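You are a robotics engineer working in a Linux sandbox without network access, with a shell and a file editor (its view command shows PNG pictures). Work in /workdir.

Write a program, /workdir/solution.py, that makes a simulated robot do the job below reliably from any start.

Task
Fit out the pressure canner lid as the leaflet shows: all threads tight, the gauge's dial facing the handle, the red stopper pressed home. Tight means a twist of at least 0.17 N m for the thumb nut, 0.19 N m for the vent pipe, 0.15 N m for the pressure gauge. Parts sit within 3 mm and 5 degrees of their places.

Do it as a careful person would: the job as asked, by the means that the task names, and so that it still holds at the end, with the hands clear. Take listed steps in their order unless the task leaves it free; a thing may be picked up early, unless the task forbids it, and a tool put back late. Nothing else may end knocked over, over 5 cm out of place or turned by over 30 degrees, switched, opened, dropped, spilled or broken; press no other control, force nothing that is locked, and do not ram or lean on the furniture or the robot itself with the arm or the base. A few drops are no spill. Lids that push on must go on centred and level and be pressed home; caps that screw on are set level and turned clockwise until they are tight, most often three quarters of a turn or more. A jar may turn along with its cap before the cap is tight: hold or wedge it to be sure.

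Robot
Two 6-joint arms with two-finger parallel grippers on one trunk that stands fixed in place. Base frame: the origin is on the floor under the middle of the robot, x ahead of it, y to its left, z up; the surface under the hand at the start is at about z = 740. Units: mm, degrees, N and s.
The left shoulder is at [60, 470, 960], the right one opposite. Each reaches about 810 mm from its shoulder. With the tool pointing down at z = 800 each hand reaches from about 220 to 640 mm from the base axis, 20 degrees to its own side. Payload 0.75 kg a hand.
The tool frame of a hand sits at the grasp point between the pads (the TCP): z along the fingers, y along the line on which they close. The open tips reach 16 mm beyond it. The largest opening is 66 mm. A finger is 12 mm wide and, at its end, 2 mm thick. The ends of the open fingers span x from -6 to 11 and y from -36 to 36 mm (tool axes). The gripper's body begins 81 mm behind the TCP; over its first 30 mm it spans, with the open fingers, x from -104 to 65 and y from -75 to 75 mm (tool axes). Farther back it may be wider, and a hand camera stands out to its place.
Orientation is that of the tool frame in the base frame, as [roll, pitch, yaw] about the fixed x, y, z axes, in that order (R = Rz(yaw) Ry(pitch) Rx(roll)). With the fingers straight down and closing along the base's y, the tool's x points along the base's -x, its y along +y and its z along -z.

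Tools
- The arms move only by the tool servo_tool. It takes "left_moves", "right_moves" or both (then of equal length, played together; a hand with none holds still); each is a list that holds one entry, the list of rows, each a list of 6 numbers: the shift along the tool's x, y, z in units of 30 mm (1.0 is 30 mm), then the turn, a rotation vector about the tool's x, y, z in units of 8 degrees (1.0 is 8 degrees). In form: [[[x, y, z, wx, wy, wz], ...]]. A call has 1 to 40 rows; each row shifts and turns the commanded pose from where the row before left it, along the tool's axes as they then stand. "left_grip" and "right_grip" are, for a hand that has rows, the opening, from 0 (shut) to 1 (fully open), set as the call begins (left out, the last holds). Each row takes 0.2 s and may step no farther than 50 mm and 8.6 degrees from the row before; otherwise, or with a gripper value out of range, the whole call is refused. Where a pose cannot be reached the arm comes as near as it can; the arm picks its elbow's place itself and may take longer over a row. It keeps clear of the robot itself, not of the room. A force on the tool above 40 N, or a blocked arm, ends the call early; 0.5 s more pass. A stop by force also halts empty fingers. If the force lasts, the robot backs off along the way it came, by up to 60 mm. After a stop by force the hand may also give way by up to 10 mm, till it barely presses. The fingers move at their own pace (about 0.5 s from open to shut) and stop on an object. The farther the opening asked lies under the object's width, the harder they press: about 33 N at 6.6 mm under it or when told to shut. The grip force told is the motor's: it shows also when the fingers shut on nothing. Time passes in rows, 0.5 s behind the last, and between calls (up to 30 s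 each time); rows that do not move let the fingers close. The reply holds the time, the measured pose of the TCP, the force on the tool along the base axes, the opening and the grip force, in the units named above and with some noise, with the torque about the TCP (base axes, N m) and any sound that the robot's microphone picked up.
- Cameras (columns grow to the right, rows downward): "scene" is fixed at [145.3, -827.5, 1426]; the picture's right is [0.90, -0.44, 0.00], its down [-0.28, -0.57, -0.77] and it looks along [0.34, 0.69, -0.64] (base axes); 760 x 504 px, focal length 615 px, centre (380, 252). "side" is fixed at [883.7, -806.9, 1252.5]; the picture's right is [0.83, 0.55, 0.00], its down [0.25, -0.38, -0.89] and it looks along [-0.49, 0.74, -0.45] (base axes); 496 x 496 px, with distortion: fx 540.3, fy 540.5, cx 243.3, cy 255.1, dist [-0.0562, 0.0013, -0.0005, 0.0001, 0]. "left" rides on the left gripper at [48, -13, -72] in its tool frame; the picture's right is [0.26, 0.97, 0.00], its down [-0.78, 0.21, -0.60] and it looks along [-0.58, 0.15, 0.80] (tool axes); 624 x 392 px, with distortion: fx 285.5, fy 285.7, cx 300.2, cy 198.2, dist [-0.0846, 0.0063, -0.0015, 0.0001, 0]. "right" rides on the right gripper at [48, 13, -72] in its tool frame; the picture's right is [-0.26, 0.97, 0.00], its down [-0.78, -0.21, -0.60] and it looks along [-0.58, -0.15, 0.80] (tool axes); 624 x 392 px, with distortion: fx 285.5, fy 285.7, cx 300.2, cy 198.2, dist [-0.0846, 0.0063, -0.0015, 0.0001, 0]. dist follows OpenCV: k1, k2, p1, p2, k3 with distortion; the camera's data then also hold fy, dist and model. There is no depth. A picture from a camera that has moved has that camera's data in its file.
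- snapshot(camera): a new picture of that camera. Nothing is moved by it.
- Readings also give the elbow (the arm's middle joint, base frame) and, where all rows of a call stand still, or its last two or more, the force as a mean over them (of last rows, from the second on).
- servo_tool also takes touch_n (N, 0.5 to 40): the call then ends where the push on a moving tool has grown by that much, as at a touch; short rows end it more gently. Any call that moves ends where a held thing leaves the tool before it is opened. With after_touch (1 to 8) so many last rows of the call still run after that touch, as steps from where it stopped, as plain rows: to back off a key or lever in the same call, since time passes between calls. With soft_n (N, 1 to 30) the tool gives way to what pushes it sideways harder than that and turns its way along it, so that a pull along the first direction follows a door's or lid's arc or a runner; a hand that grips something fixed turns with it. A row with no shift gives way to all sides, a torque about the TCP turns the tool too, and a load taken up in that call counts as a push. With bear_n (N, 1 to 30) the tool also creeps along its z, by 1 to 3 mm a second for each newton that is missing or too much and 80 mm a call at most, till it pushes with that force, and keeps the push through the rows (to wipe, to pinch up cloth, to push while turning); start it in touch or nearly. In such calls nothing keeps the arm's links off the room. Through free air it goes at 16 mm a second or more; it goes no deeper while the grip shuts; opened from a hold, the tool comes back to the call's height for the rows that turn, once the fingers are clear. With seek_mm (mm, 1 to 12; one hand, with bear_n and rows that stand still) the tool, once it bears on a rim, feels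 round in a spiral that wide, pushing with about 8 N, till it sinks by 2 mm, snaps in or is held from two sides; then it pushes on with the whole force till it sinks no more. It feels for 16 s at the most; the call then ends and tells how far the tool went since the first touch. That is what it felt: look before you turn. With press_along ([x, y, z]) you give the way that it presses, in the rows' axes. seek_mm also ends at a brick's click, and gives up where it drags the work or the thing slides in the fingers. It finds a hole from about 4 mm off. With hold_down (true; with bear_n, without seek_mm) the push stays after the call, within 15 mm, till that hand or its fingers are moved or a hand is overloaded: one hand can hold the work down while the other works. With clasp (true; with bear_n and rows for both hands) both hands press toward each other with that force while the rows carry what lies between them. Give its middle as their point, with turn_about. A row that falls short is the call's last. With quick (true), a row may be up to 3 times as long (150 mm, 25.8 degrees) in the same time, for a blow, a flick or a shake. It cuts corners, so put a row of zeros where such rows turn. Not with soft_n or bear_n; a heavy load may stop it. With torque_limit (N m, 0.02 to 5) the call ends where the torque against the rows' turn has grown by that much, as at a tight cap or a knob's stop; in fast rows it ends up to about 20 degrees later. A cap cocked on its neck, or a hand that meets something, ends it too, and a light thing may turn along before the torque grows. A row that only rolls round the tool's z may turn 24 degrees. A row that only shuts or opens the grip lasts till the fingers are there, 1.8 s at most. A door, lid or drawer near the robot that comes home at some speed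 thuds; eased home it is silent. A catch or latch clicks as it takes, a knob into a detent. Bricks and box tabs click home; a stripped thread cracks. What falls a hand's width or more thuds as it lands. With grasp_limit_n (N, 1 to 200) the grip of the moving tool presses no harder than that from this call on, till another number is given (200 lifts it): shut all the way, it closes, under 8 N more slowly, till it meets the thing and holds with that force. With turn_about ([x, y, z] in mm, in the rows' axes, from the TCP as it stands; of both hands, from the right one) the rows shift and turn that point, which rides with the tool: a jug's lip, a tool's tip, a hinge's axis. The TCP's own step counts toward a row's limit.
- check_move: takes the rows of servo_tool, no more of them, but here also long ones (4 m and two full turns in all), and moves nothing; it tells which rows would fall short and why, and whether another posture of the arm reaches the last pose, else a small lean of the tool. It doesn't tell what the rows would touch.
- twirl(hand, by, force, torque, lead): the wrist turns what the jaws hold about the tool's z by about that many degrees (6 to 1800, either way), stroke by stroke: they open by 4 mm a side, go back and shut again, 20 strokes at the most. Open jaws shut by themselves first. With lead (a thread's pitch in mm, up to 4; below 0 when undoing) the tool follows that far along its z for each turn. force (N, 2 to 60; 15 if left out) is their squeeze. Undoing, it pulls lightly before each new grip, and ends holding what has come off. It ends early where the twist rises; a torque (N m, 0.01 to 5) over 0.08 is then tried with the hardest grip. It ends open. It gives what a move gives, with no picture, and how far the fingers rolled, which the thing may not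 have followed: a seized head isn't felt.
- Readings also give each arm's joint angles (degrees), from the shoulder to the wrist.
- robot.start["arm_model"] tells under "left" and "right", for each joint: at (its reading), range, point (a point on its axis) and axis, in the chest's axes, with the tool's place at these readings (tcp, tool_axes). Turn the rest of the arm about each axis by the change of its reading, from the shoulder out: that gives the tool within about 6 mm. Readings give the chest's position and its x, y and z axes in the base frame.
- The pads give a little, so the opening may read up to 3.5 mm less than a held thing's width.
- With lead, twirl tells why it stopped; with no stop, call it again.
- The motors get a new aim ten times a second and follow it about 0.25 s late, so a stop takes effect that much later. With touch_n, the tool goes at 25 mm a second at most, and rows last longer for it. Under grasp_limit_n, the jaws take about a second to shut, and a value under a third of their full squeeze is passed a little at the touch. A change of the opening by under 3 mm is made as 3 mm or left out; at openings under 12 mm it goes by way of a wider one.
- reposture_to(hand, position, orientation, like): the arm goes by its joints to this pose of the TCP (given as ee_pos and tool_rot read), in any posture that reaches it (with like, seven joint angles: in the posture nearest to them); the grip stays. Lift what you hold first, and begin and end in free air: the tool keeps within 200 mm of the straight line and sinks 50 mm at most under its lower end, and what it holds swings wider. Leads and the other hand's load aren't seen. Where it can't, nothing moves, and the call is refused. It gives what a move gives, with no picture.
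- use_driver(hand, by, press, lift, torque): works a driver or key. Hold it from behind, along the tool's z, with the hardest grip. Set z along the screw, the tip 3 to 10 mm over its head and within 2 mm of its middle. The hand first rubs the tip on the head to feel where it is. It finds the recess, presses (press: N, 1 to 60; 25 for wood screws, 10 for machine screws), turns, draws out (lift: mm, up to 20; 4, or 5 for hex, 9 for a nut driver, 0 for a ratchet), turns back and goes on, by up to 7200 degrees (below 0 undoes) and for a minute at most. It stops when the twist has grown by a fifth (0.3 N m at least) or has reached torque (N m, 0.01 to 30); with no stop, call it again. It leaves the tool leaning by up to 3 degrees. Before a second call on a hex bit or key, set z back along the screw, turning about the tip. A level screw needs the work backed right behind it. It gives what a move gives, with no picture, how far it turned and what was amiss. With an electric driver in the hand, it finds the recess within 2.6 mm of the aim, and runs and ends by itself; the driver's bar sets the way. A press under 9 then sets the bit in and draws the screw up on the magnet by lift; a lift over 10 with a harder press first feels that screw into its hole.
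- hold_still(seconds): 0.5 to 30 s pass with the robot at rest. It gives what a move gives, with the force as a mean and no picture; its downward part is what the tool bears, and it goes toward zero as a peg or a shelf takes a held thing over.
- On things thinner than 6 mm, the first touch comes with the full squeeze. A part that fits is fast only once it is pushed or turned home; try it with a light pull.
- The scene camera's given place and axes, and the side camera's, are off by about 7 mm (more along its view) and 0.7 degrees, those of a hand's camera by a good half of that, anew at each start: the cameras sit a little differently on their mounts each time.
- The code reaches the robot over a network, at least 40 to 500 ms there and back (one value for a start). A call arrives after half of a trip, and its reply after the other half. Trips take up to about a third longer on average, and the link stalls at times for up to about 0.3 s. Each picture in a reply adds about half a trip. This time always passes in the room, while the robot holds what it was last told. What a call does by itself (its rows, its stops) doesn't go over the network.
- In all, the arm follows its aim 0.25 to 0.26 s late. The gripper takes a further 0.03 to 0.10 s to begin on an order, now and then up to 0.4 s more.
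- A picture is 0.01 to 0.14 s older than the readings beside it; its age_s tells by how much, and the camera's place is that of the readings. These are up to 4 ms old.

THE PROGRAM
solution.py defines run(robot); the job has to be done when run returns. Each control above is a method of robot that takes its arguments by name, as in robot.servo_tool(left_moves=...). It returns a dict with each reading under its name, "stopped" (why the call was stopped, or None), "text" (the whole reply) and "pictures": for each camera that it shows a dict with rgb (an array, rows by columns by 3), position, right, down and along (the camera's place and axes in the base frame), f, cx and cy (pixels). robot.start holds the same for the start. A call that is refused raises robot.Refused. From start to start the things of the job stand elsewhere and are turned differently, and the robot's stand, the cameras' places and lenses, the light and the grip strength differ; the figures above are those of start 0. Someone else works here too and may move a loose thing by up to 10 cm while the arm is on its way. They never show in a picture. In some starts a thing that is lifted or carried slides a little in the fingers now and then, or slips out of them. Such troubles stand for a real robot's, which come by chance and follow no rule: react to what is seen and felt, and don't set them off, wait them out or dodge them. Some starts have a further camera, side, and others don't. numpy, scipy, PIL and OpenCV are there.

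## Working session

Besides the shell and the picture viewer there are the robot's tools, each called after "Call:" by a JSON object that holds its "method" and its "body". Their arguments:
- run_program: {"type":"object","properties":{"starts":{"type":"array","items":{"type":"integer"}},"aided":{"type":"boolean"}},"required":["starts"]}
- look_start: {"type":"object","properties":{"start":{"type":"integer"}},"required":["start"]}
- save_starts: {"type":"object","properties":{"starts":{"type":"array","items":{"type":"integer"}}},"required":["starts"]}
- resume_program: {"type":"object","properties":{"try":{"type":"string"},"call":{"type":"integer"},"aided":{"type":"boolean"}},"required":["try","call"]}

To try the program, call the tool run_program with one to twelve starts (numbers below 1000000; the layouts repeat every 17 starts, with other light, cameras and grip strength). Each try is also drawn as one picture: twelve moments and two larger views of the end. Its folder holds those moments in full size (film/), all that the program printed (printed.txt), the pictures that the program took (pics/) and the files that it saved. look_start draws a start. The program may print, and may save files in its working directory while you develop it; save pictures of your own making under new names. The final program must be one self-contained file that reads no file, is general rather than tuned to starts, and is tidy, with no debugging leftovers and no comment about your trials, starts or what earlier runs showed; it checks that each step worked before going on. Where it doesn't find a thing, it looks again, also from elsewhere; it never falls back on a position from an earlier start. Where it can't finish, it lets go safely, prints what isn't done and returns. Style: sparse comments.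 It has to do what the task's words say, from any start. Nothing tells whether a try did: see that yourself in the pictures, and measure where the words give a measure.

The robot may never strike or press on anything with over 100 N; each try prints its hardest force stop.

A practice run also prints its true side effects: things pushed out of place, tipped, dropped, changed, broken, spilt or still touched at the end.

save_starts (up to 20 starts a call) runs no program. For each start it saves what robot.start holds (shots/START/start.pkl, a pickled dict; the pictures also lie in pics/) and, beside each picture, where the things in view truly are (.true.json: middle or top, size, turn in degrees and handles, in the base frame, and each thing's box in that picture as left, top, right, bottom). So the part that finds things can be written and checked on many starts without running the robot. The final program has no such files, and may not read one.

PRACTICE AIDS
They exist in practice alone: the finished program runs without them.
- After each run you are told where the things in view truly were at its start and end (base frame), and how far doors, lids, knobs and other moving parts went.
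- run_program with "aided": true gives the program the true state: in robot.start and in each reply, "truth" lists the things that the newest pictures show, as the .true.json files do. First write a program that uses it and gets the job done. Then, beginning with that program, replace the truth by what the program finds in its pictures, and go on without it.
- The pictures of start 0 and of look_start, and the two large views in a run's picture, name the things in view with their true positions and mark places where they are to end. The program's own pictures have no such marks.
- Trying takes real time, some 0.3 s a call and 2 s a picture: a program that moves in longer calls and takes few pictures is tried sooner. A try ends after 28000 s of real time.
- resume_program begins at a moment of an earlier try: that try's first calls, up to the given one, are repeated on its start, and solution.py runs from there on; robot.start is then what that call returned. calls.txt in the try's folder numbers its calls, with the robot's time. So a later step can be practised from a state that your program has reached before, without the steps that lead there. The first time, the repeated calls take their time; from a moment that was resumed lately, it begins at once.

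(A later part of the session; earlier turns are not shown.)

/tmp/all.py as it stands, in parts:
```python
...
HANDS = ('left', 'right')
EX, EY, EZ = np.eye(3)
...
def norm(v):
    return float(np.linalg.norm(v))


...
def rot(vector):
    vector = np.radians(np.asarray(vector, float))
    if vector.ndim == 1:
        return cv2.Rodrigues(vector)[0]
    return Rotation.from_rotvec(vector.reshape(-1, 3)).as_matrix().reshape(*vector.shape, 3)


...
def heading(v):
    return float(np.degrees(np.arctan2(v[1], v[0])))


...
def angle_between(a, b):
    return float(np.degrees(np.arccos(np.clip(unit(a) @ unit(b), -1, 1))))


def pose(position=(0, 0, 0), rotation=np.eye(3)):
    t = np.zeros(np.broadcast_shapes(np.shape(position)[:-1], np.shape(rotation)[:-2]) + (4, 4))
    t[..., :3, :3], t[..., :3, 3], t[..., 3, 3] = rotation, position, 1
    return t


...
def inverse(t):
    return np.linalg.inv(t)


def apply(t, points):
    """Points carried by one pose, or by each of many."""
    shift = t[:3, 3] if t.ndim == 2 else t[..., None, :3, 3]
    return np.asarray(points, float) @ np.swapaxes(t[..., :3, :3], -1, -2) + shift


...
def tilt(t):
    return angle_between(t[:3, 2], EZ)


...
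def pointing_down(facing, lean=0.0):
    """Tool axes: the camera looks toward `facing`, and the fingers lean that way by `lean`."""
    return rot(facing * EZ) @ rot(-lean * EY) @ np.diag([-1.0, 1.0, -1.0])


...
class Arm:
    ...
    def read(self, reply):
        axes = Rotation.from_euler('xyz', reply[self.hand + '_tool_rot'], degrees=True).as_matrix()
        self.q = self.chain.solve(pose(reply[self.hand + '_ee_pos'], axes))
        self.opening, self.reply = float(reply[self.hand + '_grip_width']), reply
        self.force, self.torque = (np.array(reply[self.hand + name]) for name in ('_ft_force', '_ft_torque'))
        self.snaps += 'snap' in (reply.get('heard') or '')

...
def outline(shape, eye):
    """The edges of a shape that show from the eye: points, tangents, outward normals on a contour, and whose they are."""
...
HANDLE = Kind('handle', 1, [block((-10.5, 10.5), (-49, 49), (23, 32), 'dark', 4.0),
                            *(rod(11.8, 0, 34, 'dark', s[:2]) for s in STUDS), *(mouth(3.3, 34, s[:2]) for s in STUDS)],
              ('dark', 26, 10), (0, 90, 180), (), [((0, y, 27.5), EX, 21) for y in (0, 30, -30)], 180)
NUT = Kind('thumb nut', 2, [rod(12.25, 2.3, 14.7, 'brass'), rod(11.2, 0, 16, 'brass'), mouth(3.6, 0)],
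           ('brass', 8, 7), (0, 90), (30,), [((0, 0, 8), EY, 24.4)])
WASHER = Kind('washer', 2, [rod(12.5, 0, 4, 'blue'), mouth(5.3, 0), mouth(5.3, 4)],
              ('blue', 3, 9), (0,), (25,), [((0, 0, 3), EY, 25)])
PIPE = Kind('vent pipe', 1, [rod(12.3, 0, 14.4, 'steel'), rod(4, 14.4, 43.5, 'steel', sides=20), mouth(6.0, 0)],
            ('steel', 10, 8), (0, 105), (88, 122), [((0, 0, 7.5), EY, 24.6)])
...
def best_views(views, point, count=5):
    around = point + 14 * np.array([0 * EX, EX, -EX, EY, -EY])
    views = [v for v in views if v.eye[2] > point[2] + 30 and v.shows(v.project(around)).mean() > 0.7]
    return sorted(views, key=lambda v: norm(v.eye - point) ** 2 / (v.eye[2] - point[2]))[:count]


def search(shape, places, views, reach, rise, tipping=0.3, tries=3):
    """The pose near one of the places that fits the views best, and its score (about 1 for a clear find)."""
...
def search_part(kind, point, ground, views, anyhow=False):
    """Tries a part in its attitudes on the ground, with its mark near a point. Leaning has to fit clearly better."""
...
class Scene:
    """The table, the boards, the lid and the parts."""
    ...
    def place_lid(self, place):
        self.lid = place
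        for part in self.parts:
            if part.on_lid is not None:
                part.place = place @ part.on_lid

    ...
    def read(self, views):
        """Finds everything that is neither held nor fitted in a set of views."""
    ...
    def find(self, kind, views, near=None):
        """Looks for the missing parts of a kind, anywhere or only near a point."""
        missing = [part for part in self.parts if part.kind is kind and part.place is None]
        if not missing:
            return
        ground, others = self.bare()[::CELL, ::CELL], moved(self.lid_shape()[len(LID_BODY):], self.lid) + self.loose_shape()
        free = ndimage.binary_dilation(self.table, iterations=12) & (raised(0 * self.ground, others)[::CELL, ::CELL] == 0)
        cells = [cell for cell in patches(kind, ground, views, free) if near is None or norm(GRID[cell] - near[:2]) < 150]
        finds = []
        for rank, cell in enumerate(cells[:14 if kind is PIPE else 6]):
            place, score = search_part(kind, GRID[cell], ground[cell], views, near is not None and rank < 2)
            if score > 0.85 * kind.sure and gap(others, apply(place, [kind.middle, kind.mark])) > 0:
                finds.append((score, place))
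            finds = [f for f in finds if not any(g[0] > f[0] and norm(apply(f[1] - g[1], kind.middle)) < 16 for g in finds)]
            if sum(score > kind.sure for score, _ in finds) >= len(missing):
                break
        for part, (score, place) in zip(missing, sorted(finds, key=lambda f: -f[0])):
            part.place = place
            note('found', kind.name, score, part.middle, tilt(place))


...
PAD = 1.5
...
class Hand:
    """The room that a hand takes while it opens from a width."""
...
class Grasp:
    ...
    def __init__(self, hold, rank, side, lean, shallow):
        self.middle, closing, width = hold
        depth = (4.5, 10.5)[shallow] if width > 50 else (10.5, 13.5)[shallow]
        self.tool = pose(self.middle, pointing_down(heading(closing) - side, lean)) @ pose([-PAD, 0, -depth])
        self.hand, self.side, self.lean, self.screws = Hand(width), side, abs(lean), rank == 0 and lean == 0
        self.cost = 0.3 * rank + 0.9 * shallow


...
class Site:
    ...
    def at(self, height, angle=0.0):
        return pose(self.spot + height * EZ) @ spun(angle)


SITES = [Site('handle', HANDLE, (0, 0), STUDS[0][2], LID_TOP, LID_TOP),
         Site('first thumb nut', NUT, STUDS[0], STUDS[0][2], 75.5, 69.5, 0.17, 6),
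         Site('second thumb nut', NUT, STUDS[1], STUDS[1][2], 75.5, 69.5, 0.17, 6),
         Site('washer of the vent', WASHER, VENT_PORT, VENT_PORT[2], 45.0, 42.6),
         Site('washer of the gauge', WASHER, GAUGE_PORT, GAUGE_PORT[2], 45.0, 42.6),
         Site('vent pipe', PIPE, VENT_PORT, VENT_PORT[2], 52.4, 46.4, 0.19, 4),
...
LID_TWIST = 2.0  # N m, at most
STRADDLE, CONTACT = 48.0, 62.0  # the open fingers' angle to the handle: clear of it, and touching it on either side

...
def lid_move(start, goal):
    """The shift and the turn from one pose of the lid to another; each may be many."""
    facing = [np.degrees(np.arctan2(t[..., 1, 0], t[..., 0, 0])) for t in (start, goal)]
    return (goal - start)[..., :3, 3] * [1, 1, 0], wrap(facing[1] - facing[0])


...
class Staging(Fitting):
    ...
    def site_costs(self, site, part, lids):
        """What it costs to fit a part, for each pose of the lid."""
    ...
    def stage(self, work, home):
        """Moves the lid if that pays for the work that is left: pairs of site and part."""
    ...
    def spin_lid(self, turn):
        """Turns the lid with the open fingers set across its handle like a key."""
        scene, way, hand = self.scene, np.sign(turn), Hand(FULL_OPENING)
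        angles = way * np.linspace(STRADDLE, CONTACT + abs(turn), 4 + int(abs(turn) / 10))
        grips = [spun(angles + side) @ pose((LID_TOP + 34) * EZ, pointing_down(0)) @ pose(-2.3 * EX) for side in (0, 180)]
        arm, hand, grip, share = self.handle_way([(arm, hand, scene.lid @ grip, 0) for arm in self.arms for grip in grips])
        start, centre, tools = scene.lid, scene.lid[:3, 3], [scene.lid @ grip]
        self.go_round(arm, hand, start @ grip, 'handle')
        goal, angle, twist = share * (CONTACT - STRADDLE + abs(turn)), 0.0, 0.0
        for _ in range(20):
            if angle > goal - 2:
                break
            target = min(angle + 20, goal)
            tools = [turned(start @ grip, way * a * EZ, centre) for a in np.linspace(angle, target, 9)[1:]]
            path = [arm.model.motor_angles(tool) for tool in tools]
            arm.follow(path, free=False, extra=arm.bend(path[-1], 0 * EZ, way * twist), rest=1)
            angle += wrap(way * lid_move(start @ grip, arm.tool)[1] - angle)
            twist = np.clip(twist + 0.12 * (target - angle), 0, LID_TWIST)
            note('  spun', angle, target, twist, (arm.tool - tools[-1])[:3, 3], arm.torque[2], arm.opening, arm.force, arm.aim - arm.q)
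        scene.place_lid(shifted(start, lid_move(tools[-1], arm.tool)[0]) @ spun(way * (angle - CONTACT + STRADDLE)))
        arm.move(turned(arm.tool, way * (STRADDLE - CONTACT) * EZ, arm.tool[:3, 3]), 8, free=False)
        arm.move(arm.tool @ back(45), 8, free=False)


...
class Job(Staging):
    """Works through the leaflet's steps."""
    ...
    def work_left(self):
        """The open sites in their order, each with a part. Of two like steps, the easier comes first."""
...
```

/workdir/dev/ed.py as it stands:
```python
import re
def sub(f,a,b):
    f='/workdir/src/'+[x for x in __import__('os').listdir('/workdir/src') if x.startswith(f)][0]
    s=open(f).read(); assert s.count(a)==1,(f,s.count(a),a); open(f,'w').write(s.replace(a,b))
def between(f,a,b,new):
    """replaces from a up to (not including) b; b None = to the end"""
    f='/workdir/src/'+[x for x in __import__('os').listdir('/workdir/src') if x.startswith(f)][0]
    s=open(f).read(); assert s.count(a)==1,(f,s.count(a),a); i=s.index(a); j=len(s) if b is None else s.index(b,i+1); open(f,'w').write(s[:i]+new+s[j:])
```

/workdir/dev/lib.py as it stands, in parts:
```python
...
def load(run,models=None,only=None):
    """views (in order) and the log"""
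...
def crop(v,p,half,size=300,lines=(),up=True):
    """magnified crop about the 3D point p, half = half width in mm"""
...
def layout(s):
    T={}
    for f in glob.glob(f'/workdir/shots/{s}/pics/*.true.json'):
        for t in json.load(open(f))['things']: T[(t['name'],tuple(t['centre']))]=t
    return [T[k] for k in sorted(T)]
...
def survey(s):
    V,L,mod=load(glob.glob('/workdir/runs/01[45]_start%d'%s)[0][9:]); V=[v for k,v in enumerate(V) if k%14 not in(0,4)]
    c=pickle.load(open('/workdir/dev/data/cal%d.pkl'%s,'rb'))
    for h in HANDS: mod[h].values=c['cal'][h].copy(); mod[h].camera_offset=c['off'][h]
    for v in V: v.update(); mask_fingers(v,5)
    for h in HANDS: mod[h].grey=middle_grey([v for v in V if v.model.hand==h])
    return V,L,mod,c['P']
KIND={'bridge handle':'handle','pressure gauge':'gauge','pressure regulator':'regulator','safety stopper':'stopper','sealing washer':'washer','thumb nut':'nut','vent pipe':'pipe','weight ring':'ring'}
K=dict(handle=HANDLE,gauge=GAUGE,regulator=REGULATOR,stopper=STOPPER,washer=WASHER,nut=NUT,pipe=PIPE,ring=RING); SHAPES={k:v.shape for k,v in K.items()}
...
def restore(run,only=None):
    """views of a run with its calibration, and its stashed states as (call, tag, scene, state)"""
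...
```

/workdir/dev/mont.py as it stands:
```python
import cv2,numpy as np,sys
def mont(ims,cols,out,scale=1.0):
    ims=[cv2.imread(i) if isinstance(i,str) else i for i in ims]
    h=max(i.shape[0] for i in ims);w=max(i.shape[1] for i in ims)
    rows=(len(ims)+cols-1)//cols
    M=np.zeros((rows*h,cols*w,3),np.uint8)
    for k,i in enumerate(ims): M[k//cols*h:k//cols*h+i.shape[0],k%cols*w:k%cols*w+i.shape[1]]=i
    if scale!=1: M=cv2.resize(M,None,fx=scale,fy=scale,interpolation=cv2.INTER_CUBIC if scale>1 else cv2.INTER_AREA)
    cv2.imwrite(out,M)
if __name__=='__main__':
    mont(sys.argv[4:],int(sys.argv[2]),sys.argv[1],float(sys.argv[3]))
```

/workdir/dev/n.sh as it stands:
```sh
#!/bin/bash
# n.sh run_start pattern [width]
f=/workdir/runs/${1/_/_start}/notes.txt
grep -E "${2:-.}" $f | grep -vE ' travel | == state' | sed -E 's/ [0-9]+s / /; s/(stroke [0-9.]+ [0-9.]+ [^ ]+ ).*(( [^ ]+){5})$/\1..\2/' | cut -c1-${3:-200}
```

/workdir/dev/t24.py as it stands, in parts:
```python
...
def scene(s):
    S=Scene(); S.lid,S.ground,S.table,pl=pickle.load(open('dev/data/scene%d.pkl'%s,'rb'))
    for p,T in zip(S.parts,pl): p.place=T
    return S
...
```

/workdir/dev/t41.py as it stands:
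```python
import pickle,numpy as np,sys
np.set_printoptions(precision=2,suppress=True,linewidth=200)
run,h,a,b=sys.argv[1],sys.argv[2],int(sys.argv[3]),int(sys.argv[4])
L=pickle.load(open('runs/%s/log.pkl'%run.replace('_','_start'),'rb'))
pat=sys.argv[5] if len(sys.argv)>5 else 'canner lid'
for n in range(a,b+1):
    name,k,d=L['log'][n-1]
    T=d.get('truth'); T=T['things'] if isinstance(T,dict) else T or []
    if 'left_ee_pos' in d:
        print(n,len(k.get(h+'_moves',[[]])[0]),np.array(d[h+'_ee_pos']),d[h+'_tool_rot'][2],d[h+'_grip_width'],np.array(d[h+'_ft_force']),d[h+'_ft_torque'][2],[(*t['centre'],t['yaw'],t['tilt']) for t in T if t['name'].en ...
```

View /workdir/runs/024_start3/film.png

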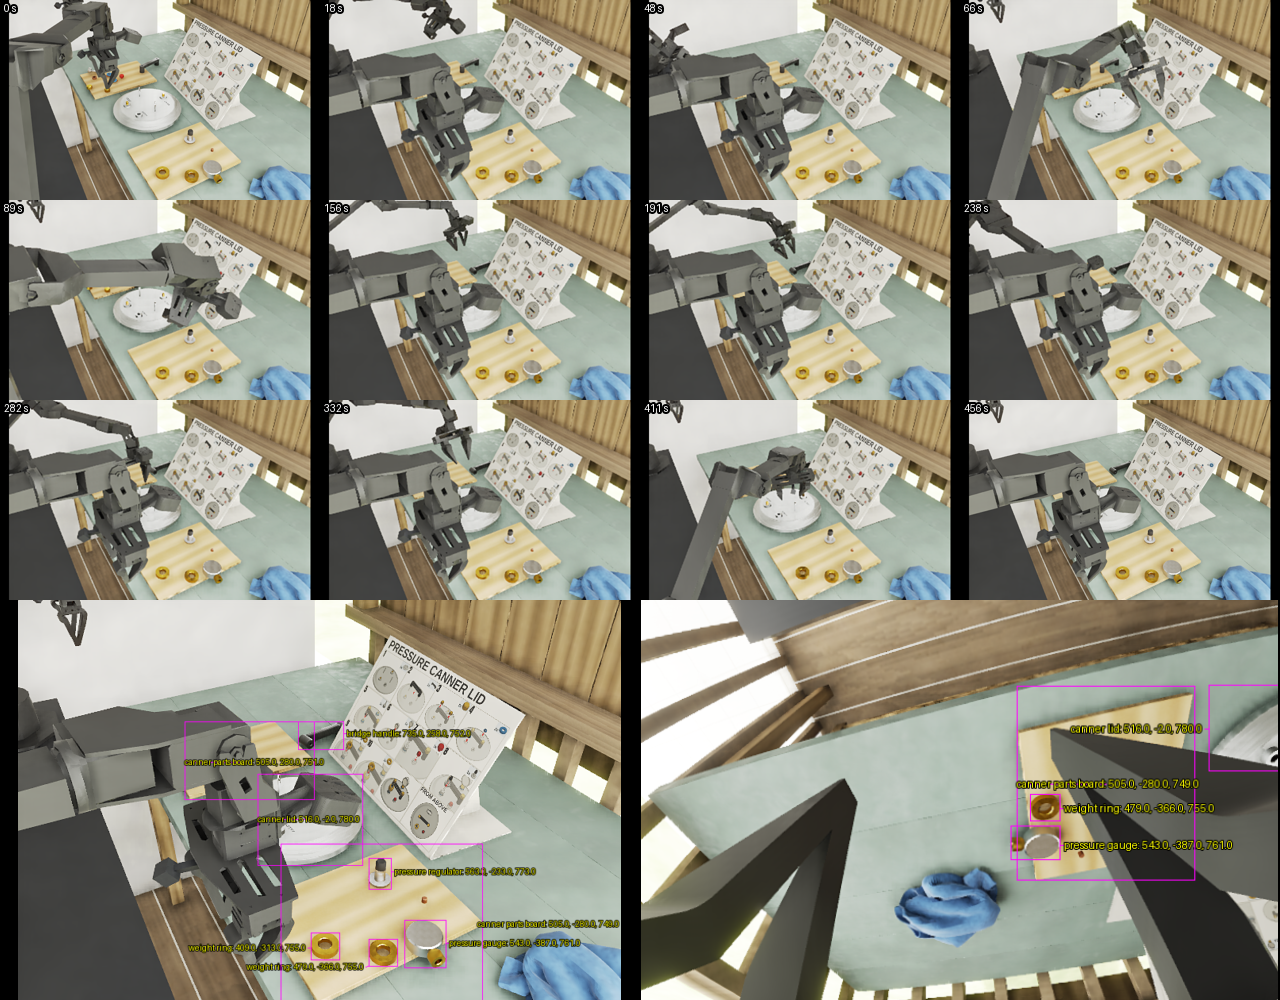

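```bash
cd /workdir && python3 dev/t41.py 024_3 left 79 87 handle; echo; python3 dev/t41.py 024_2 right 602 606; dev/n.sh 024_2 spun 170 | awk '{n=substr($1,2)+0; if(n>596&&n<640)print}'; dev/n.sh 024_8 . 170 | awk '{n=substr($1,2)+0; if(n>402&&n<420 || n>918&&n<934)print}'; cat dev/show.py; python3 dev/show.py x 3 420 024_3 104 116 128
```

```text
79 0 [ 247.3  449.1 1029.7] -179.7 65.9 [ 1.1 -0.1  0.7] 0.02 [(679.0, 291.0, 763.0, 24.0, 5)] 
80 0 [ 247.3  449.1 1029.7] -179.7 65.9 [ 1.1 -0.3 -0.1] -0.04 [(679.0, 291.0, 763.0, 24.0, 5)] 
81 17 [654.8 299.8 814.6] 157.0 65.9 [-15.1   3.8   2.6] 0.03 [(735.0, 258.0, 752.0, 8.0, 90)] 
82 0 [656.4 299.3 815. ] 157.0 65.9 [-15.9   5.6   1.5] 0.02 [(735.0, 258.0, 752.0, 8.0, 90)] 
84 7 [656.6 282.4 818.3] -162.3 65.9 [-20.2   7.4   1.3] -0.13 [(735.0, 258.0, 752.0, 8.0, 90)] 
85 0 [656.9 282.1 817.2] -162.3 65.9 [-18.6   8.3   1.2] -0.11 [(735.0, 258.0, 752.0, 8.0, 90)] 
87 12 [674.9 378.1 830.5] 118.5 65.9 [-21.2   1.1  -0.5] 0.04 [(735.0, 258.0, 752.0, 8.0, 90)] 

602 9 [364.9  -9.7 809.5] -131.3 66.0 [ 5.5  8.6 -5.3] 0.0 [(363.0, -8.0, 780.0, -92.0, 0)] 
603 9 [365.  -12.  809.9] -151.2 66.0 [3.2 4.  0.1] 0.04 [(363.0, -8.0, 780.0, -92.0, 0)] 
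604 9 [364.8 -10.9 810.4] -155.1 66.0 [2.8 1.3 2.3] 1.44 [(362.0, -7.0, 780.0, -94.0, 0)] 
605 9 [366.4 -10.6 810.8] -157.8 66.0 [-0.8  0.2 -0.2] 0.01 [(364.0, -7.0, 780.0, -98.0, 0)] 
606 0 [366.3 -10.5 810.8] -157.7 66.0 [-1.2 -1.5 -1. ] -0.03 [(364.0, -7.0, 780.0, -98.0, 0)] 
#599   spun 19.78 20.00 0.03 [-0.1 -0.4 -1.3] -0.02 66.00 [-9.6 -13.4 1.1] [-0.1 -0.5 -0.8 -0.0 0.3 0.3]
#600   spun 39.71 39.78 0.04 [0.8 -0.4 -0.9] -0.01 66.00 [-9.5 -13.6 0.8] [-0.0 -0.6 -0.6 0.1 0.1 0.3]
#601   spun 59.53 59.71 0.06 [0.4 -0.4 -1.3] 0.01 66.00 [-6.0 -9.2 2.9] [-0.1 -0.6 -0.3 -0.0 -0.2 0.5]
#602   spun 79.64 79.53 0.04 [0.5 0.7 0.2] 0.00 66.00 [5.5 8.6 -5.3] [-0.1 -2.0 -0.5 0.1 0.2 0.3]
#603   spun 99.58 99.64 0.05 [0.1 -1.0 0.6] 0.04 66.00 [3.2 4.0 0.1] [-0.1 -1.2 -0.4 0.1 -0.2 0.4]
#604   spun 103.46 111.78 1.05 [-0.3 0.6 1.2] 1.44 66.00 [2.8 1.3 2.3] [-0.3 -1.1 -0.0 0.4 -0.4 8.3]
#630   spun 19.76 20.00 0.03 [0.0 0.4 -0.5] 0.03 66.00 [-8.9 -10.4 0.2] [-0.1 -0.5 -0.8 0.0 0.3 0.3]
#631   spun 39.60 39.76 0.05 [-0.1 -0.1 -0.2] -0.01 66.00 [-10.2 -13.5 0.5] [-0.1 -0.5 -0.7 -0.0 0.0 0.3]
#632   spun 59.60 59.60 0.05 [-0.1 1.8 0.1] 0.02 66.00 [0.9 1.4 -1.3] [-0.2 -1.2 -0.5 -0.0 0.2 0.4]
#633   spun 79.55 79.60 0.05 [-0.4 -0.2 -0.3] 0.00 66.00 [3.1 3.7 -1.3] [-0.2 -1.3 -0.4 -0.0 0.1 0.3]
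#634   spun 99.64 99.55 0.04 [-0.3 -0.2 -1.0] 0.05 66.00 [11.3 17.1 -3.9] [-0.2 -2.1 -0.3 -0.0 -0.1 0.2]
#635   spun 100.35 105.38 0.65 [-0.7 0.2 0.1] 0.85 66.00 [-1.0 -2.9 -2.8] [-0.1 -1.2 -0.8 -0.1 0.1 5.3]
#636   spun 100.36 105.38 1.25 [-0.6 0.1 0.1] 1.47 66.00 [9.3 12.4 1.1] [-0.8 -1.3 -0.4 0.8 -0.1 8.7]
#637   spun 106.09 105.38 1.16 [1.0 0.4 1.7] 1.31 66.00 [0.7 0.2 0.6] [-1.0 -1.2 -0.2 0.5 -0.5 7.3]
#403 find lid 0.70
#403 found gauge 1.21 [494.5 -319.5 759.3] 90.01
#403 found weight ring 1.49 [411.1 -284.2 752.6] 0.00
#403 found weight ring 1.48 [402.5 -366.4 753.3] 0.00
#403 found regulator 1.25 [642.6 -309.5 770.9] 0.00
#403 found thumb nut 1.48 [347.1 260.8 751.9] 25.36
#403 found thumb nut 1.37 [474.5 357.9 757.0] 0.00
#403 found washer 1.78 [478.0 234.9 759.7] 0.00
#403 found stopper 1.65 [452.6 179.9 759.2] 0.00
#403 found vent pipe 1.30 [408.6 327.3 760.7] 105.00
#403 drag right 0.34 1.00 0.00
#406 lid 0.68 [0.5 0.1 -0.6] 0.25
#413   spun 19.83 20.00 0.02 [0.3 0.6 0.4] -0.01 65.90 [-14.1 -16.9 0.3] [-0.1 -0.8 -0.4 0.0 -0.0 0.3]
#414   spun 39.94 39.83 0.01 [1.1 -0.7 -1.2] -0.03 65.90 [-1.6 -1.6 0.3] [-0.1 -0.9 -0.6 0.1 0.1 0.3]
#415   spun 59.96 59.94 0.01 [0.7 -0.8 -2.3] -0.02 65.90 [-4.5 -3.9 -0.9] [-0.1 -0.7 -1.1 0.1 0.5 0.2]
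#416   spun 79.95 79.96 0.01 [2.2 0.4 5.8] 0.02 65.90 [-6.8 -6.2 -0.7] [-0.1 -1.3 -0.0 0.0 -0.3 0.3]
#417   spun 99.87 99.95 0.02 [2.0 1.8 7.3] 0.05 65.90 [12.0 14.0 -1.3] [-0.2 -1.8 0.1 0.0 -0.3 0.3]
#418 TROUBLE a pose is beyond the reach of the right arm
#921 lid 0.61 [-3.4 -1.2 0.0] 13.35
#921 drag right 0.12 1.00 0.00
#926 lid 0.67 [1.1 0.8 -0.5] 0.30
#932 TROUBLE the fingers do not get round the handle
#932 GOT [83.4 0.6 0.0] 12.55
# show.py run cols scale call[:half] ...   pictures with the kept overlays; half = crop about the overlay
import sys,glob,pickle,cv2,numpy as np,os
sys.path.insert(0,'/workdir/dev')
from mont import mont
run=sys.argv[1]; cols=int(sys.argv[2]); size=int(sys.argv[3]); ims=[]; cache={}
for a in sys.argv[4:]:
    if '_' in a: run=a; continue
    d=glob.glob('/workdir/runs/'+run.replace('_','_start'))[0]
    if d not in cache: cache[d]=pickle.load(open(d+'/log.pkl','rb'))
    L=cache[d]; shots=[n+1 for n,l in enumerate(L['log']) for c in l[2]['pictures']]
    pngs=[f for f in sorted(glob.glob(d+'/pics/*.png'),key=lambda f:int(os.path.basename(f).split('_')[0])) if not os.path.basename(f).startswith('000')]
    mode=a[-1] if a[-1] in 'cdnm' else ''; n=int(a.rstrip('cdnm')); k=max(i for i,s in enumerate(shots) if s<=n); n=shots[k]
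    im=cv2.imread(pngs[k]); K=[x[1] for x in L['kept'] if x[0]==n]
    if mode in('c','d','m') and K:
        u=K[0]; c=(u.min(0)+u.max(0))/2; h=max((u.max(0)-u.min(0)).max()*(0.8 if mode!='d' else 1.6),40); s=size/(2*h); w=hh=size
    else: c=np.array([312,196.]); s=size/624; w,hh=size,int(392*s)
    M=np.array([[-s,0,w/2+s*c[0]],[0,-s,hh/2+s*c[1]]]); im=cv2.warpAffine(im,M,(w,hh),flags=cv2.INTER_CUBIC)
    if mode not in('n','m'):
        for u,col in zip(K,[(255,0,255),(0,255,0),(0,200,255)]*3):
            for x in u@M[:,:2].T+M[:,2]:
                if np.abs(x).max()<5000: cv2.circle(im,tuple(np.round(x*8).astype(int).tolist()),5,col,-1,cv2.LINE_AA,3)
    cv2.putText(im,run+' #%d'%n,(3,14),0,0.5,(0,0,255),1,cv2.LINE_AA); ims.append(im)
mont(ims,cols,'/workdir/v/a.png')
```

```bash
cd /workdir && python3 dev/t41.py 023_3 left 79 87 handle; grep -E '^#(7[89]|8[0-9]) ' runs/024_start3/notes.txt | grep -v found | cut -c1-200; grep -E '^#(7[89]|8[0-9]) ' runs/023_start3/notes.txt | grep -v found| cut -c1-200; python3 - <<'E'
import pickle
L=pickle.load(open('runs/024_start3/log.pkl','rb'))
print(L['log'][80][2]['text'][:1500]); print(L['log'][80][2].keys())
E
```

```text
79 0 [ 247.2  449.4 1029.9] -180.0 65.9 [0.6 0.4 0.1] 0.02 [(679.0, 291.0, 763.0, 24.0, 5)] 
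80 0 [ 247.2  449.4 1029.9] -180.0 65.9 [ 0.8  0.  -1.2] 0.02 [(679.0, 291.0, 763.0, 24.0, 5)] 
81 17 [654.4 298.7 814.1] 157.2 65.9 [-14.1   4.3   3. ] 0.03 [(738.0, 364.0, 757.0, 28.0, 0)] 
82 0 [656.5 298.4 814.5] 157.2 65.9 [-16.    4.6   2.1] 0.05 [(741.0, 369.0, 757.0, 28.0, 0)] 
84 7 [657.1 282.4 817.3] -162.1 65.9 [-19.2   7.9  -0.2] -0.07 [(741.0, 369.0, 757.0, 28.0, 0)] 
85 0 [657.1 282.4 817.3] -162.1 65.9 [-17.7   7.9   1.2] -0.11 [(741.0, 369.0, 757.0, 28.0, 0)] 
87 12 [674.3 377.7 830.1] 118.7 65.9 [-21.5   1.2   1.4] 0.04 [(741.0, 369.0, 757.0, 28.0, 0)] 
#78 98s travel right 0 59.68 [250.0 -450.0 1030.0] [6.0 -32.0 125.1 0.0 86.9 6.0]
#80 103s calibrated 244 0.33 0.78
#80 103s find lid 0.68
#80 103s == state read
#80 103s STEP handle
#80 103s travel left 0 5.89 [663.6 301.2 816.5] [16.5 53.6 52.4 -1.3 58.1 -5.3]
#83 137s travel left 0 6.16 [663.6 283.3 816.5] [22.2 59.6 40.7 -15.8 68.6 44.9]
#86 140s locate handle 0.07 0.36 [2.2 -1.7 0.5] 5.28 6.85 123.90
#86 140s travel left 0 36.86 [682.9 379.3 833.0] [4.9 62.6 31.6 12.3 78.2 -58.5]
#89 156s travel left 0 48.56 [593.6 302.8 833.0] [22.9 40.3 74.7 -18.1 54.4 49.8]
#78 98s travel right 0 59.53 [250.0 -450.0 1030.0] [6.0 -32.0 125.1 0.0 86.9 6.0]
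#80 104s calibrated 201 0.32 0.75
#80 104s find lid 0.68
#80 104s == state read
#80 104s STEP handle
#80 104s travel left 0 6.04 [663.8 300.8 815.7] [16.5 53.8 52.2 -1.4 58.1 -5.2]
#83 139s travel left 0 6.25 [663.8 282.9 815.7] [22.2 59.9 40.3 -15.9 68.7 44.9]
#86 142s locate handle 0.06 0.61 [-3.4 -2.8 1.9] 5.22 5.71 0.02
#86 142s travel left 0 37.74 [683.1 378.9 833.0] [4.9 62.7 31.3 12.2 78.3 -58.4]
#89 168s travel left 0 49.54 [593.9 302.4 833.0] [23.0 40.4 74.5 -18.2 54.6 49.9]
clock: 136.3
left_ee_pos: [654.8, 299.8, 814.6]
left_tool_rot: [177.1, 15.6, 157.0]
left_ft_force: [-15.1, 3.8, 2.6]
left_ft_torque: [0.03, 0.29, 0.03]
left_grip_width: 65.9
left_finger_force: 0.0
left_joint angles: [16.3, 53.4, 0.0, 52.9, -1.4, 57.9, -5.7]
left_elbow: [325.0, 391.9, 1090.9]
right_ee_pos: [247.6, -449.4, 1030.1]
right_tool_rot: [-180.0, -0.3, -180.0]
right_ft_force: [2.1, 0.1, 0.5]
right_ft_torque: [-0.03, -0.04, -0.04]
right_grip_width: 65.9
right_finger_force: 0.1
right_joint angles: [6.2, -32.3, 0.0, 125.2, 0.1, 87.3, 6.2]
right_elbow: [-49.0, -482.0, 1245.1]
left joints allow a turn about the tool's z of: [170.0, -180.0]
chest position: [-0.1, -0.1, 959.9]
chest axes: [[1.0, 0.0, 0.0], [0.0, 1.0, 0.0], [0.0, 0.0, 1.0]]
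dict_keys(['stopped', 'text', 'clock', 'left_ee_pos', 'left_tool_rot', 'left_ft_force', 'left_ft_torque', 'left_grip_width', 'left_finger_force', 'left_joint angles', 'left_elbow', 'right_ee_pos', 'right_tool_rot', 'right_ft_force', 'right_ft_torque', 'right_grip_width', 'right_finger_force', 'right_joint angles', 'right_elbow', "left joints allow a turn about the tool's z of", 'chest position', 'chest axes', 'truth', 'pictures'])
```

View /workdir/v/a.png

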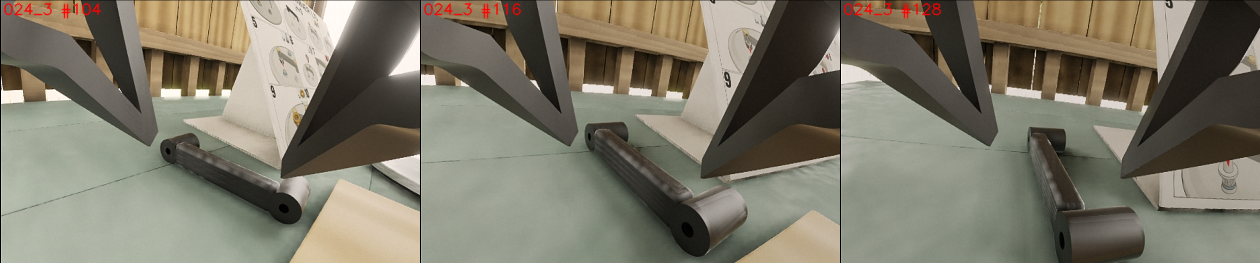

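```bash
cd /workdir && cat > dev/t47.py <<'E'
exec(open('/workdir/dev/lib.py').read())
V,L,mod,S=restore('024_3',only=lambda n:n in(101,104,113,116,125,128))
place,score=search_part(HANDLE,np.array([743.,262]),739,V); print(score,place[:3,3],[v.call for v in V])
mont([crop(v,apply(place,[0,0,24]),50,420,[(apply(place,outline(HANDLE.shape,apply(inverse(place),v.eye))[0]),(255,0,255))]) for v in V],3,'/workdir/v/a.png')
im=cv2.imread('v/a.png'); cv2.imwrite('v/a.png',(255*(im/255.)**0.6).astype(np.uint8))
E
python3 dev/t47.py
```

```text
1.1450394 [744.88 242.75 751.75] [101, 104, 113, 116, 125, 128]
```

View /workdir/v/a.png

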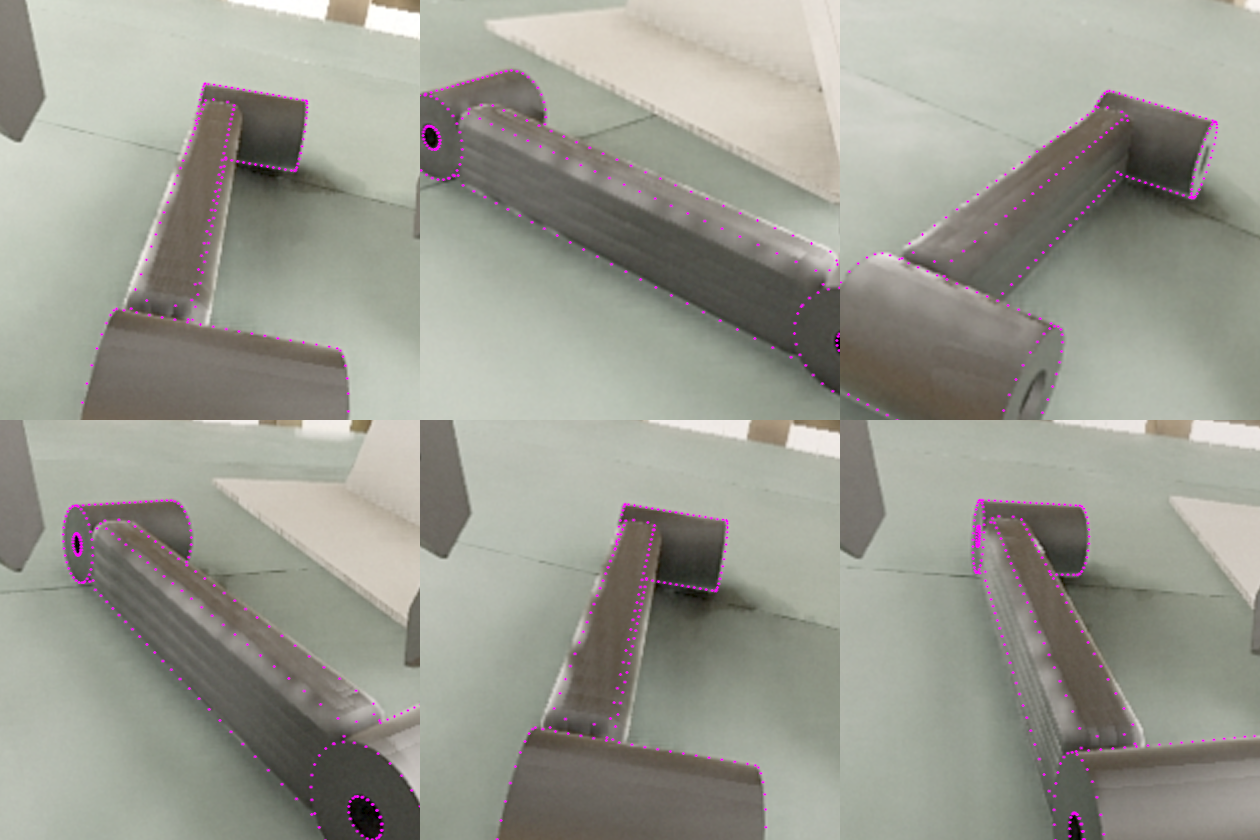

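```bash
cd /workdir && cat > dev/t48.py <<'E'
import pickle,glob,sys,numpy as np
for d in sorted(sum((glob.glob('runs/%s_*'%r) for r in sys.argv[1:]),[])):
    try: L=pickle.load(open(d+'/log.pkl','rb'))
    except Exception: continue
    last={}; out=[]
    for n,(name,k,r) in enumerate(L['log']):
        T=r.get('truth'); T=T['things'] if isinstance(T,dict) else T or []
        if 'left_ee_pos' not in r: continue
        hands=np.array([r['left_ee_pos'],r['right_ee_pos']])
        for t in T:
            if 'board' in t['name'] or 'leaflet' in t['name']: continue
            c=np.array(t['centre']); old=last.setdefault(t['name'],[])
            if old and n>75:
                dist=min(np.linalg.norm(c-o) for o in old); near=np.linalg.norm(hands-c,axis=1).min()
                if dist>12 and near>45 and c[2]<775: out.append('#%d %s %s d%.0f near%.0f'%(n+1,t['name'].split()[-1],c,dist,near))
            old.append(c)
    print(d[5:],len(L['log']),out[:6])
E
python3 dev/t48.py 018 019 020 021 022 023 024; python3 - <<'E'
exec(open('/workdir/dev/lib.py').read())
for s in range(17):
    print(s,[(t['name'].split()[-1],t['centre'],t['yaw'],t['tilt'],round(np.hypot(t['centre'][0]-60,abs(t['centre'][1])-470))) for t in layout(s) if t['name'] in('bridge handle','pressure gauge')])
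E
```

```text
018_start1 651 []
018_start13 592 []
018_start15 340 []
018_start7 270 []
019_start13 88 []
020_start13 195 []
021_start1 847 []
021_start13 837 ['#349 nut [285. 298. 758.] d49 near90', '#350 nut [281. 340. 758.] d42 near126']
021_start15 1236 []
021_start7 1032 []
022_start1 1632 ['#363 nut [362. 364. 751.] d65 near100', '#1360 stopper [305. 110. 760.] d29 near228', '#1361 stopper [280. 130. 761.] d32 near254']
022_start13 965 ['#331 nut [305. 305. 758.] d58 near98', '#332 nut [308. 317. 758.] d12 near107']
022_start15 1682 ['#81 handle [656. 347. 762.] d88 near125', '#82 handle [667. 345. 757.] d12 near137']
022_start7 1181 []
023_start0 1350 []
023_start1 1281 []
023_start11 2024 []
023_start3 1589 ['#81 handle [738. 364. 757.] d94 near120']
023_start5 2477 ['#1278 gauge [381. 228. 766.] d85 near206', '#1846 gauge [473. 120. 755.] d94 near165']
023_start7 1900 []
024_start2 1232 []
024_start3 267 ['#81 handle [735. 258. 752.] d66 near110']
024_start5 1163 []
024_start8 934 []
0 [('handle', [603.0, 233.0, 767.0], -69.0, 0, 592), ('gauge', [392.0, -464.0, 761.0], -67.0, 90, 332)]
1 [('handle', [532.0, 213.0, 763.0], 51.0, 5, 537), ('gauge', [490.0, -378.0, 761.0], 42.0, 90, 440)]
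2 [('handle', [562.0, 345.0, 767.0], -120.0, 0, 517), ('gauge', [345.0, -231.0, 761.0], 60.0, 90, 372)]
3 [('handle', [679.0, 291.0, 763.0], 24.0, 5, 644), ('gauge', [543.0, -387.0, 761.0], 169.0, 90, 490)]
4 [('handle', [530.0, 371.0, 767.0], 168.0, 0, 480), ('gauge', [507.0, -226.0, 761.0], -52.0, 90, 509)]
5 [('handle', [642.0, 274.0, 757.0], -108.0, 0, 614), ('gauge', [330.0, -385.0, 761.0], 173.0, 90, 283)]
6 [('handle', [665.0, 314.0, 763.0], -99.0, 5, 625), ('gauge', [631.0, -321.0, 761.0], -24.0, 90, 590)]
7 [('handle', [550.0, 289.0, 763.0], 38.0, 5, 522), ('gauge', [512.0, -240.0, 761.0], 114.0, 90, 507)]
8 [('handle', [619.0, 283.0, 767.0], -76.0, 0, 589), ('gauge', [495.0, -317.0, 761.0], 154.0, 90, 461)]
9 [('handle', [556.0, 304.0, 767.0], -59.0, 0, 523), ('gauge', [547.0, -412.0, 761.0], -141.0, 90, 490)]
10 [('handle', [693.0, 314.0, 762.0], 54.0, 7, 652), ('gauge', [426.0, -311.0, 761.0], -112.0, 90, 399)]
11 [('handle', [682.0, 209.0, 763.0], 141.0, 5, 675), ('gauge', [624.0, -378.0, 761.0], 70.0, 91, 571)]
12 [('handle', [576.0, 344.0, 767.0], 136.0, 0, 531), ('gauge', [477.0, -360.0, 761.0], -26.0, 91, 431)]
13 [('handle', [551.0, 330.0, 763.0], -23.0, 5, 511), ('gauge', [453.0, -258.0, 761.0], -130.0, 90, 447)]
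14 [('handle', [640.0, 292.0, 763.0], -167.0, 5, 607), ('gauge', [393.0, -359.0, 761.0], 44.0, 90, 351)]
15 [('handle', [569.0, 359.0, 763.0], -171.0, 5, 521), ('gauge', [458.0, -192.0, 761.0], 161.0, 90, 485)]
16 [('handle', [665.0, 289.0, 763.0], -30.0, 5, 631), ('gauge', [557.0, -381.0, 761.0], -32.0, 91, 505)]
```

```bash
cd /workdir && cat > /tmp/p.py <<'E'
exec(open('/workdir/dev/ed.py').read())
sub('e_',"""('dark', 26, 10), (0, 90, 180), (), [((0, y, 27.5), EX, 21) for y in (0, 30, -30)], 180)""",
"""('dark', 26, 10), (0, 90, 180), (),
              [((0, y, 27.5), closing, width) for closing, width in ((EX, 21), (EZ, 11)) for y in (0, 30, -30)], 180)""")
sub('h_',"""        self.tool = pose(self.middle, pointing_down(heading(closing) - side, lean)) @ pose([-PAD, 0, -depth])
        self.hand, self.side, self.lean, self.screws = Hand(width), side, abs(lean), rank == 0 and lean == 0
""","""        axes = rot(90 * EY) @ pointing_down(-side, lean) if closing[2] else pointing_down(heading(closing) - side, lean)
        self.tool, self.lean = pose(self.middle, axes) @ pose([-PAD, 0, -depth]), round(angle_between(axes[:, 2], -EZ))
        self.hand, self.side, self.screws = Hand(width), side, rank == 0 and lean == 0
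""")
sub('l_',"pointing_down(0)) @ pose(-2.3 * EX)","pointing_down(90)) @ pose(-2.3 * EX)")
sub('l_',"STRADDLE, CONTACT = 48.0, 62.0","STRADDLE, CONTACT = 44.0, 57.0")
E
python3 /tmp/p.py; cat > dev/t49.py <<'E'
exec(open('/workdir/dev/lib.py').read())
cv2.setNumThreads(1)
for s in map(int,sys.argv[1:]):
    V,L,mod,P=survey(s); S=Scene(); S.read(V); lay=layout(s); parts,F=pickle.load(open('dev/data/parts%d.pkl'%s,'rb')); o='%d'%s
    for p in S.parts:
        if p.place is None: o+=' %s-MISSING'%p.kind.name; continue
        t=min((t for t in lay if K.get(KIND.get(t['name'])) is p.kind),key=lambda t:norm(apply(F,t['centre'])-p.middle)); d=norm(apply(F,t['centre'])-p.middle); dt=abs(tilt(p.place)-t['tilt'])
        if d>3.5 or dt>6: o+=' %s(d%.0f,t%.0f/%d)'%(p.kind.name,d,tilt(p.place),t['tilt'])
    print(o,flush=True)
    pickle.dump(dict(lid=S.lid,ground=S.ground.astype(np.float16),floor=S.floor.astype(np.float16),table=S.table,places=[p.place for p in S.parts],start=L['start'],values={h:mod[h].values for h in HANDS}),open('dev/data/scene%d.pkl'%s,'wb'))
E
(python3 dev/t49.py 0 2 4 6 8 10 12 14 16 > /tmp/a.txt 2>&1 & python3 dev/t49.py 1 3 5 7 9 11 13 15 > /tmp/b.txt 2>&1; wait); cat /tmp/a.txt /tmp/b.txt
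```

```text
0
2
4 vent pipe(d4,t105/105)
6 thumb nut(d2,t21/28)
8 washer-MISSING
10
12
14
16
1 thumb nut(d4,t0/0)
3
5
7
9
11
13
15 stopper(d4,t32/90)
```

```bash
cd /workdir && cat > dev/t50.py <<'E'
exec(open('/workdir/dev/lib.py').read())
V,L,mod,P=survey(8); S=Scene(); _sp=search_part
def search_part(kind,*a):
    r=_sp(kind,*a)
    if kind in(WASHER,NUT,PIPE): print(kind.name,a[0],r[0][:3,3],tilt(r[0]),r[1])
    return r
S.read(V)
p=np.array([480,295,759.]); W=best_views(V,p,6)
mont([crop(v,p,70,400) for v in W],3,'/workdir/v/a.png')
E
python3 dev/t50.py; grep -E 'found washer' runs/024_start8/notes.txt | head -5
```

```text
thumb nut [348. 261.] [351.64 260.06 743.84] 27.301233752481266 1.5106074
thumb nut [474. 357.] [475.8  357.72 748.87] 0.001968422865990841 1.3389271
washer [ 615. -501.] [ 603.72 -493.27  738.41] 33.42238844999677 0.67681134
washer [ 606. -573.] [ 598.56 -579.85  739.43] 29.83987782624922 0.6333846
washer [ 639. -630.] [ 629.86 -626.19  740.77] 27.570751789032418 0.6481176
washer [483. 297.] [481.73 294.12 756.89] 0.001379856172591139 1.8242495
washer [ 711. -495.] [ 707.41 -490.4   736.28] 25.983782747723964 0.44148058
washer [ 774. -591.] [ 784.01 -582.27  738.19] 19.02868450858341 0.5304737
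vent pipe [417. 324.] [430.75 329.89 765.75] 104.99888064000004 1.3146198
#80 134s found washer 1.79 [478.1 234.9 759.5] 0.00
#293 585s found washer 1.81 [480.8 294.5 759.0] 0.00
#403 820s found washer 1.78 [478.0 234.9 759.7] 0.00
#517 1053s found washer 1.80 [480.6 294.7 759.6] 0.00
#635 1313s found washer 1.78 [480.6 294.7 759.6] 0.00
```

```bash
cd /workdir && python3 - <<'E'
exec(open('/workdir/dev/ed.py').read())
sub('g_',"cells[:14 if kind is PIPE else 6]","cells[:24 if near is None else 10]")
E
python3 dev/t50.py | grep -c washer; python3 dev/t49.py 8; cat > dev/t51.py <<'E'
exec(open('/workdir/dev/lib.py').read())
def note(*a): pass
class Fake:
    def __init__(s,start): s.start=start
def job(s):
    D=pickle.load(open('dev/data/scene%d.pkl'%s,'rb')); b=Job(Fake(D['start'])); sc=b.scene
    sc.lid,sc.ground,sc.floor,sc.table=D['lid'],D['ground'].astype(np.float32),D['floor'].astype(np.float32),D['table']
    for p,pl in zip(sc.parts,D['places']): p.place=pl
    for a in b.arms: a.model.values=D['values'][a.hand]
    b.home=sc.lid
    return b
def fit_(b,site,part):
    part.on_lid=site.at(site.home); b.scene.place_lid(b.scene.lid); b.done.append(site)
if __name__=='__main__':
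  for s in map(int,sys.argv[1:]):
    for spin in (1,0):
        b=job(s); o='%2d lid %4.0f %4.0f %4.0f '%(s,*b.home[:2,3],heading(b.home[:3,0])) if spin else ' '*21; tot=0
        if not spin: b.turning_costs=lambda lids: np.full(len(lids),9.)
        def mv(goal,*a):
            global o; sh,tu=lid_move(b.home,goal); o+=' <%.0f,%.0f,%.0f>'%(*sh[:2],tu); b.scene.place_lid(goal)
        b.move_lid=mv
        while len(b.done)<len(SITES):
            w=b.work_left(); site,part=w[0]
            if b.done: b.stage(w,b.home)
            c=b.site_costs(site,part,b.scene.lid[None])[0]; tot+=c; o+=' %s%.0f'%(site.kind.name.split()[-1][0],c)
            fit_(b,site,part)
        print(o,'= %.0f'%tot,flush=True)
        if not re.search(r',-?[1-9]\d+>',o): break
E
sed -i '1a import re' dev/t51.py; (python3 dev/t51.py 0 2 4 6 8 10 12 14 16 > /tmp/a.txt 2>&1 & python3 dev/t51.py 1 3 5 7 9 11 13 15 > /tmp/b.txt 2>&1; wait); cat /tmp/a.txt /tmp/b.txt
```

```text
7
8
 0 lid  506 -107    3  h10 n5 <-30,-20,0> n8 <-90,20,0> w1 w5 p8 g16 s2 r0 <-30,0,0> r0 r0 = 55
 2 lid  451   -9    0  h1 <-30,0,0> n2 <-30,0,150> n4 w0 w3 p8 g7 <-30,0,0> s0 r0 r1 r1 = 27
                      h1 n2 n24 w0 w3 p9 g60 s1 r1 r1 r1 = 103
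 4 lid  448   46    3  h0 n0 <-90,0,0> n3 w0 w0 p9 g7 s0 r0 r1 <-30,0,0> r1 = 22
 6 lid  490   -3    4  h9 <-90,40,0> n5 <-90,40,120> n2 w0 w1 p8 g8 s1 r0 r0 r0 = 34
                      h9 <-90,0,0> n5 n24 w0 w1 p8 g60 s0 r0 r0 r0 = 108
 8 lid  522  -12    1  h5 <-120,0,0> n4 <-120,0,150> n0 w0 w2 p8 g7 <-120,0,0> s0 r0 r0 r1 = 28
                      h5 <-120,0,0> n4 n24 w0 w1 p8 g60 s0 r0 r0 r1 = 103
10 lid  489   -3  175  h9 <-90,20,-60> n0 n2 w0 w1 p8 g7 s2 r0 r0 <-30,0,-60> r1 = 30
                      h9 <-90,-20,0> n5 n0 w0 w2 p8 g7 s1 r1 r1 r1 = 36
12 lid  453   -4   -1  h1 <-90,40,0> n0 n8 w0 w0 p9 g8 s0 r1 r0 <-30,0,0> r1 = 29
14 lid  490   -1    1  h2 <-60,20,0> n3 <-60,20,-90> n0 w0 <-60,20,60> w0 p8 g8 <-60,20,0> s0 r0 r1 <-30,0,0> r1 = 24
                      h2 <-60,-20,0> n4 n24 w0 w2 p8 g60 s1 r0 r1 <-30,0,0> r1 = 103
16 lid  515   -3   -5  h5 <-90,20,0> n0 <-90,20,150> n1 w0 w2 p9 g7 <-90,20,0> s0 r1 r1 r1 = 27
                      h5 <-90,-20,0> n0 n24 w0 w3 p8 g60 s1 r0 r0 r1 = 102
 1 lid  404  -89   -2  h2 n6 <-30,0,0> n3 w0 <-30,0,120> w0 p8 g8 s1 r0 r0 r1 = 29
                      h2 n6 <-30,0,0> n3 w0 w3 p8 g16 s1 r0 r0 r1 = 41
 3 lid  525   -2    4  h2 <-90,20,0> n1 <-90,20,-90> n0 w0 <-90,20,60> w0 p8 g7 s2 r0 r0 <-30,0,60> r1 = 22
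                      h2 <-90,-20,0> n1 n24 w0 w2 p8 g60 s1 r0 r1 r1 = 99
 5 lid  456  -49  -82  h16 <-90,40,0> n0 <-90,40,120> n0 w0 w0 p8 g9 s1 r1 r0 <-30,0,120> r0 = 35
                      h16 <-90,0,0> n1 n11 w0 w2 p11 g15 s0 r1 r1 r1 = 59
 7 lid  406   19    0  h0 n1 <-90,0,0> n3 w0 w0 p8 g7 s7 r0 r0 <-30,0,0> r1 = 28
 9 lid  469  -55    0  h3 n2 <-90,20,0> n6 w0 <-90,20,60> w0 p8 g8 <-90,20,0> s1 r0 r0 <-30,0,0> r1 = 27
                      h3 n2 <-90,0,0> n6 w0 w2 p8 g15 s1 r0 r0 <-30,0,0> r1 = 37
11 lid  523  -97    0  h10 <-120,20,0> n5 n7 w0 w3 p8 g16 s2 r0 r0 <-30,0,0> r0 = 53
13 lid  398   61    1  h0 n0 <-90,-20,0> n1 w0 w0 p8 g7 s0 r0 r0 r1 = 19
15 lid  450   83   -3  h0 <-30,0,0> n0 n1 w0 <-30,0,60> w0 p10 g7 s1 r1 r1 r1 = 22
                      h0 n0 <-30,0,0> n1 w0 w1 p16 g10 s1 r2 r3 r3 = 37
```

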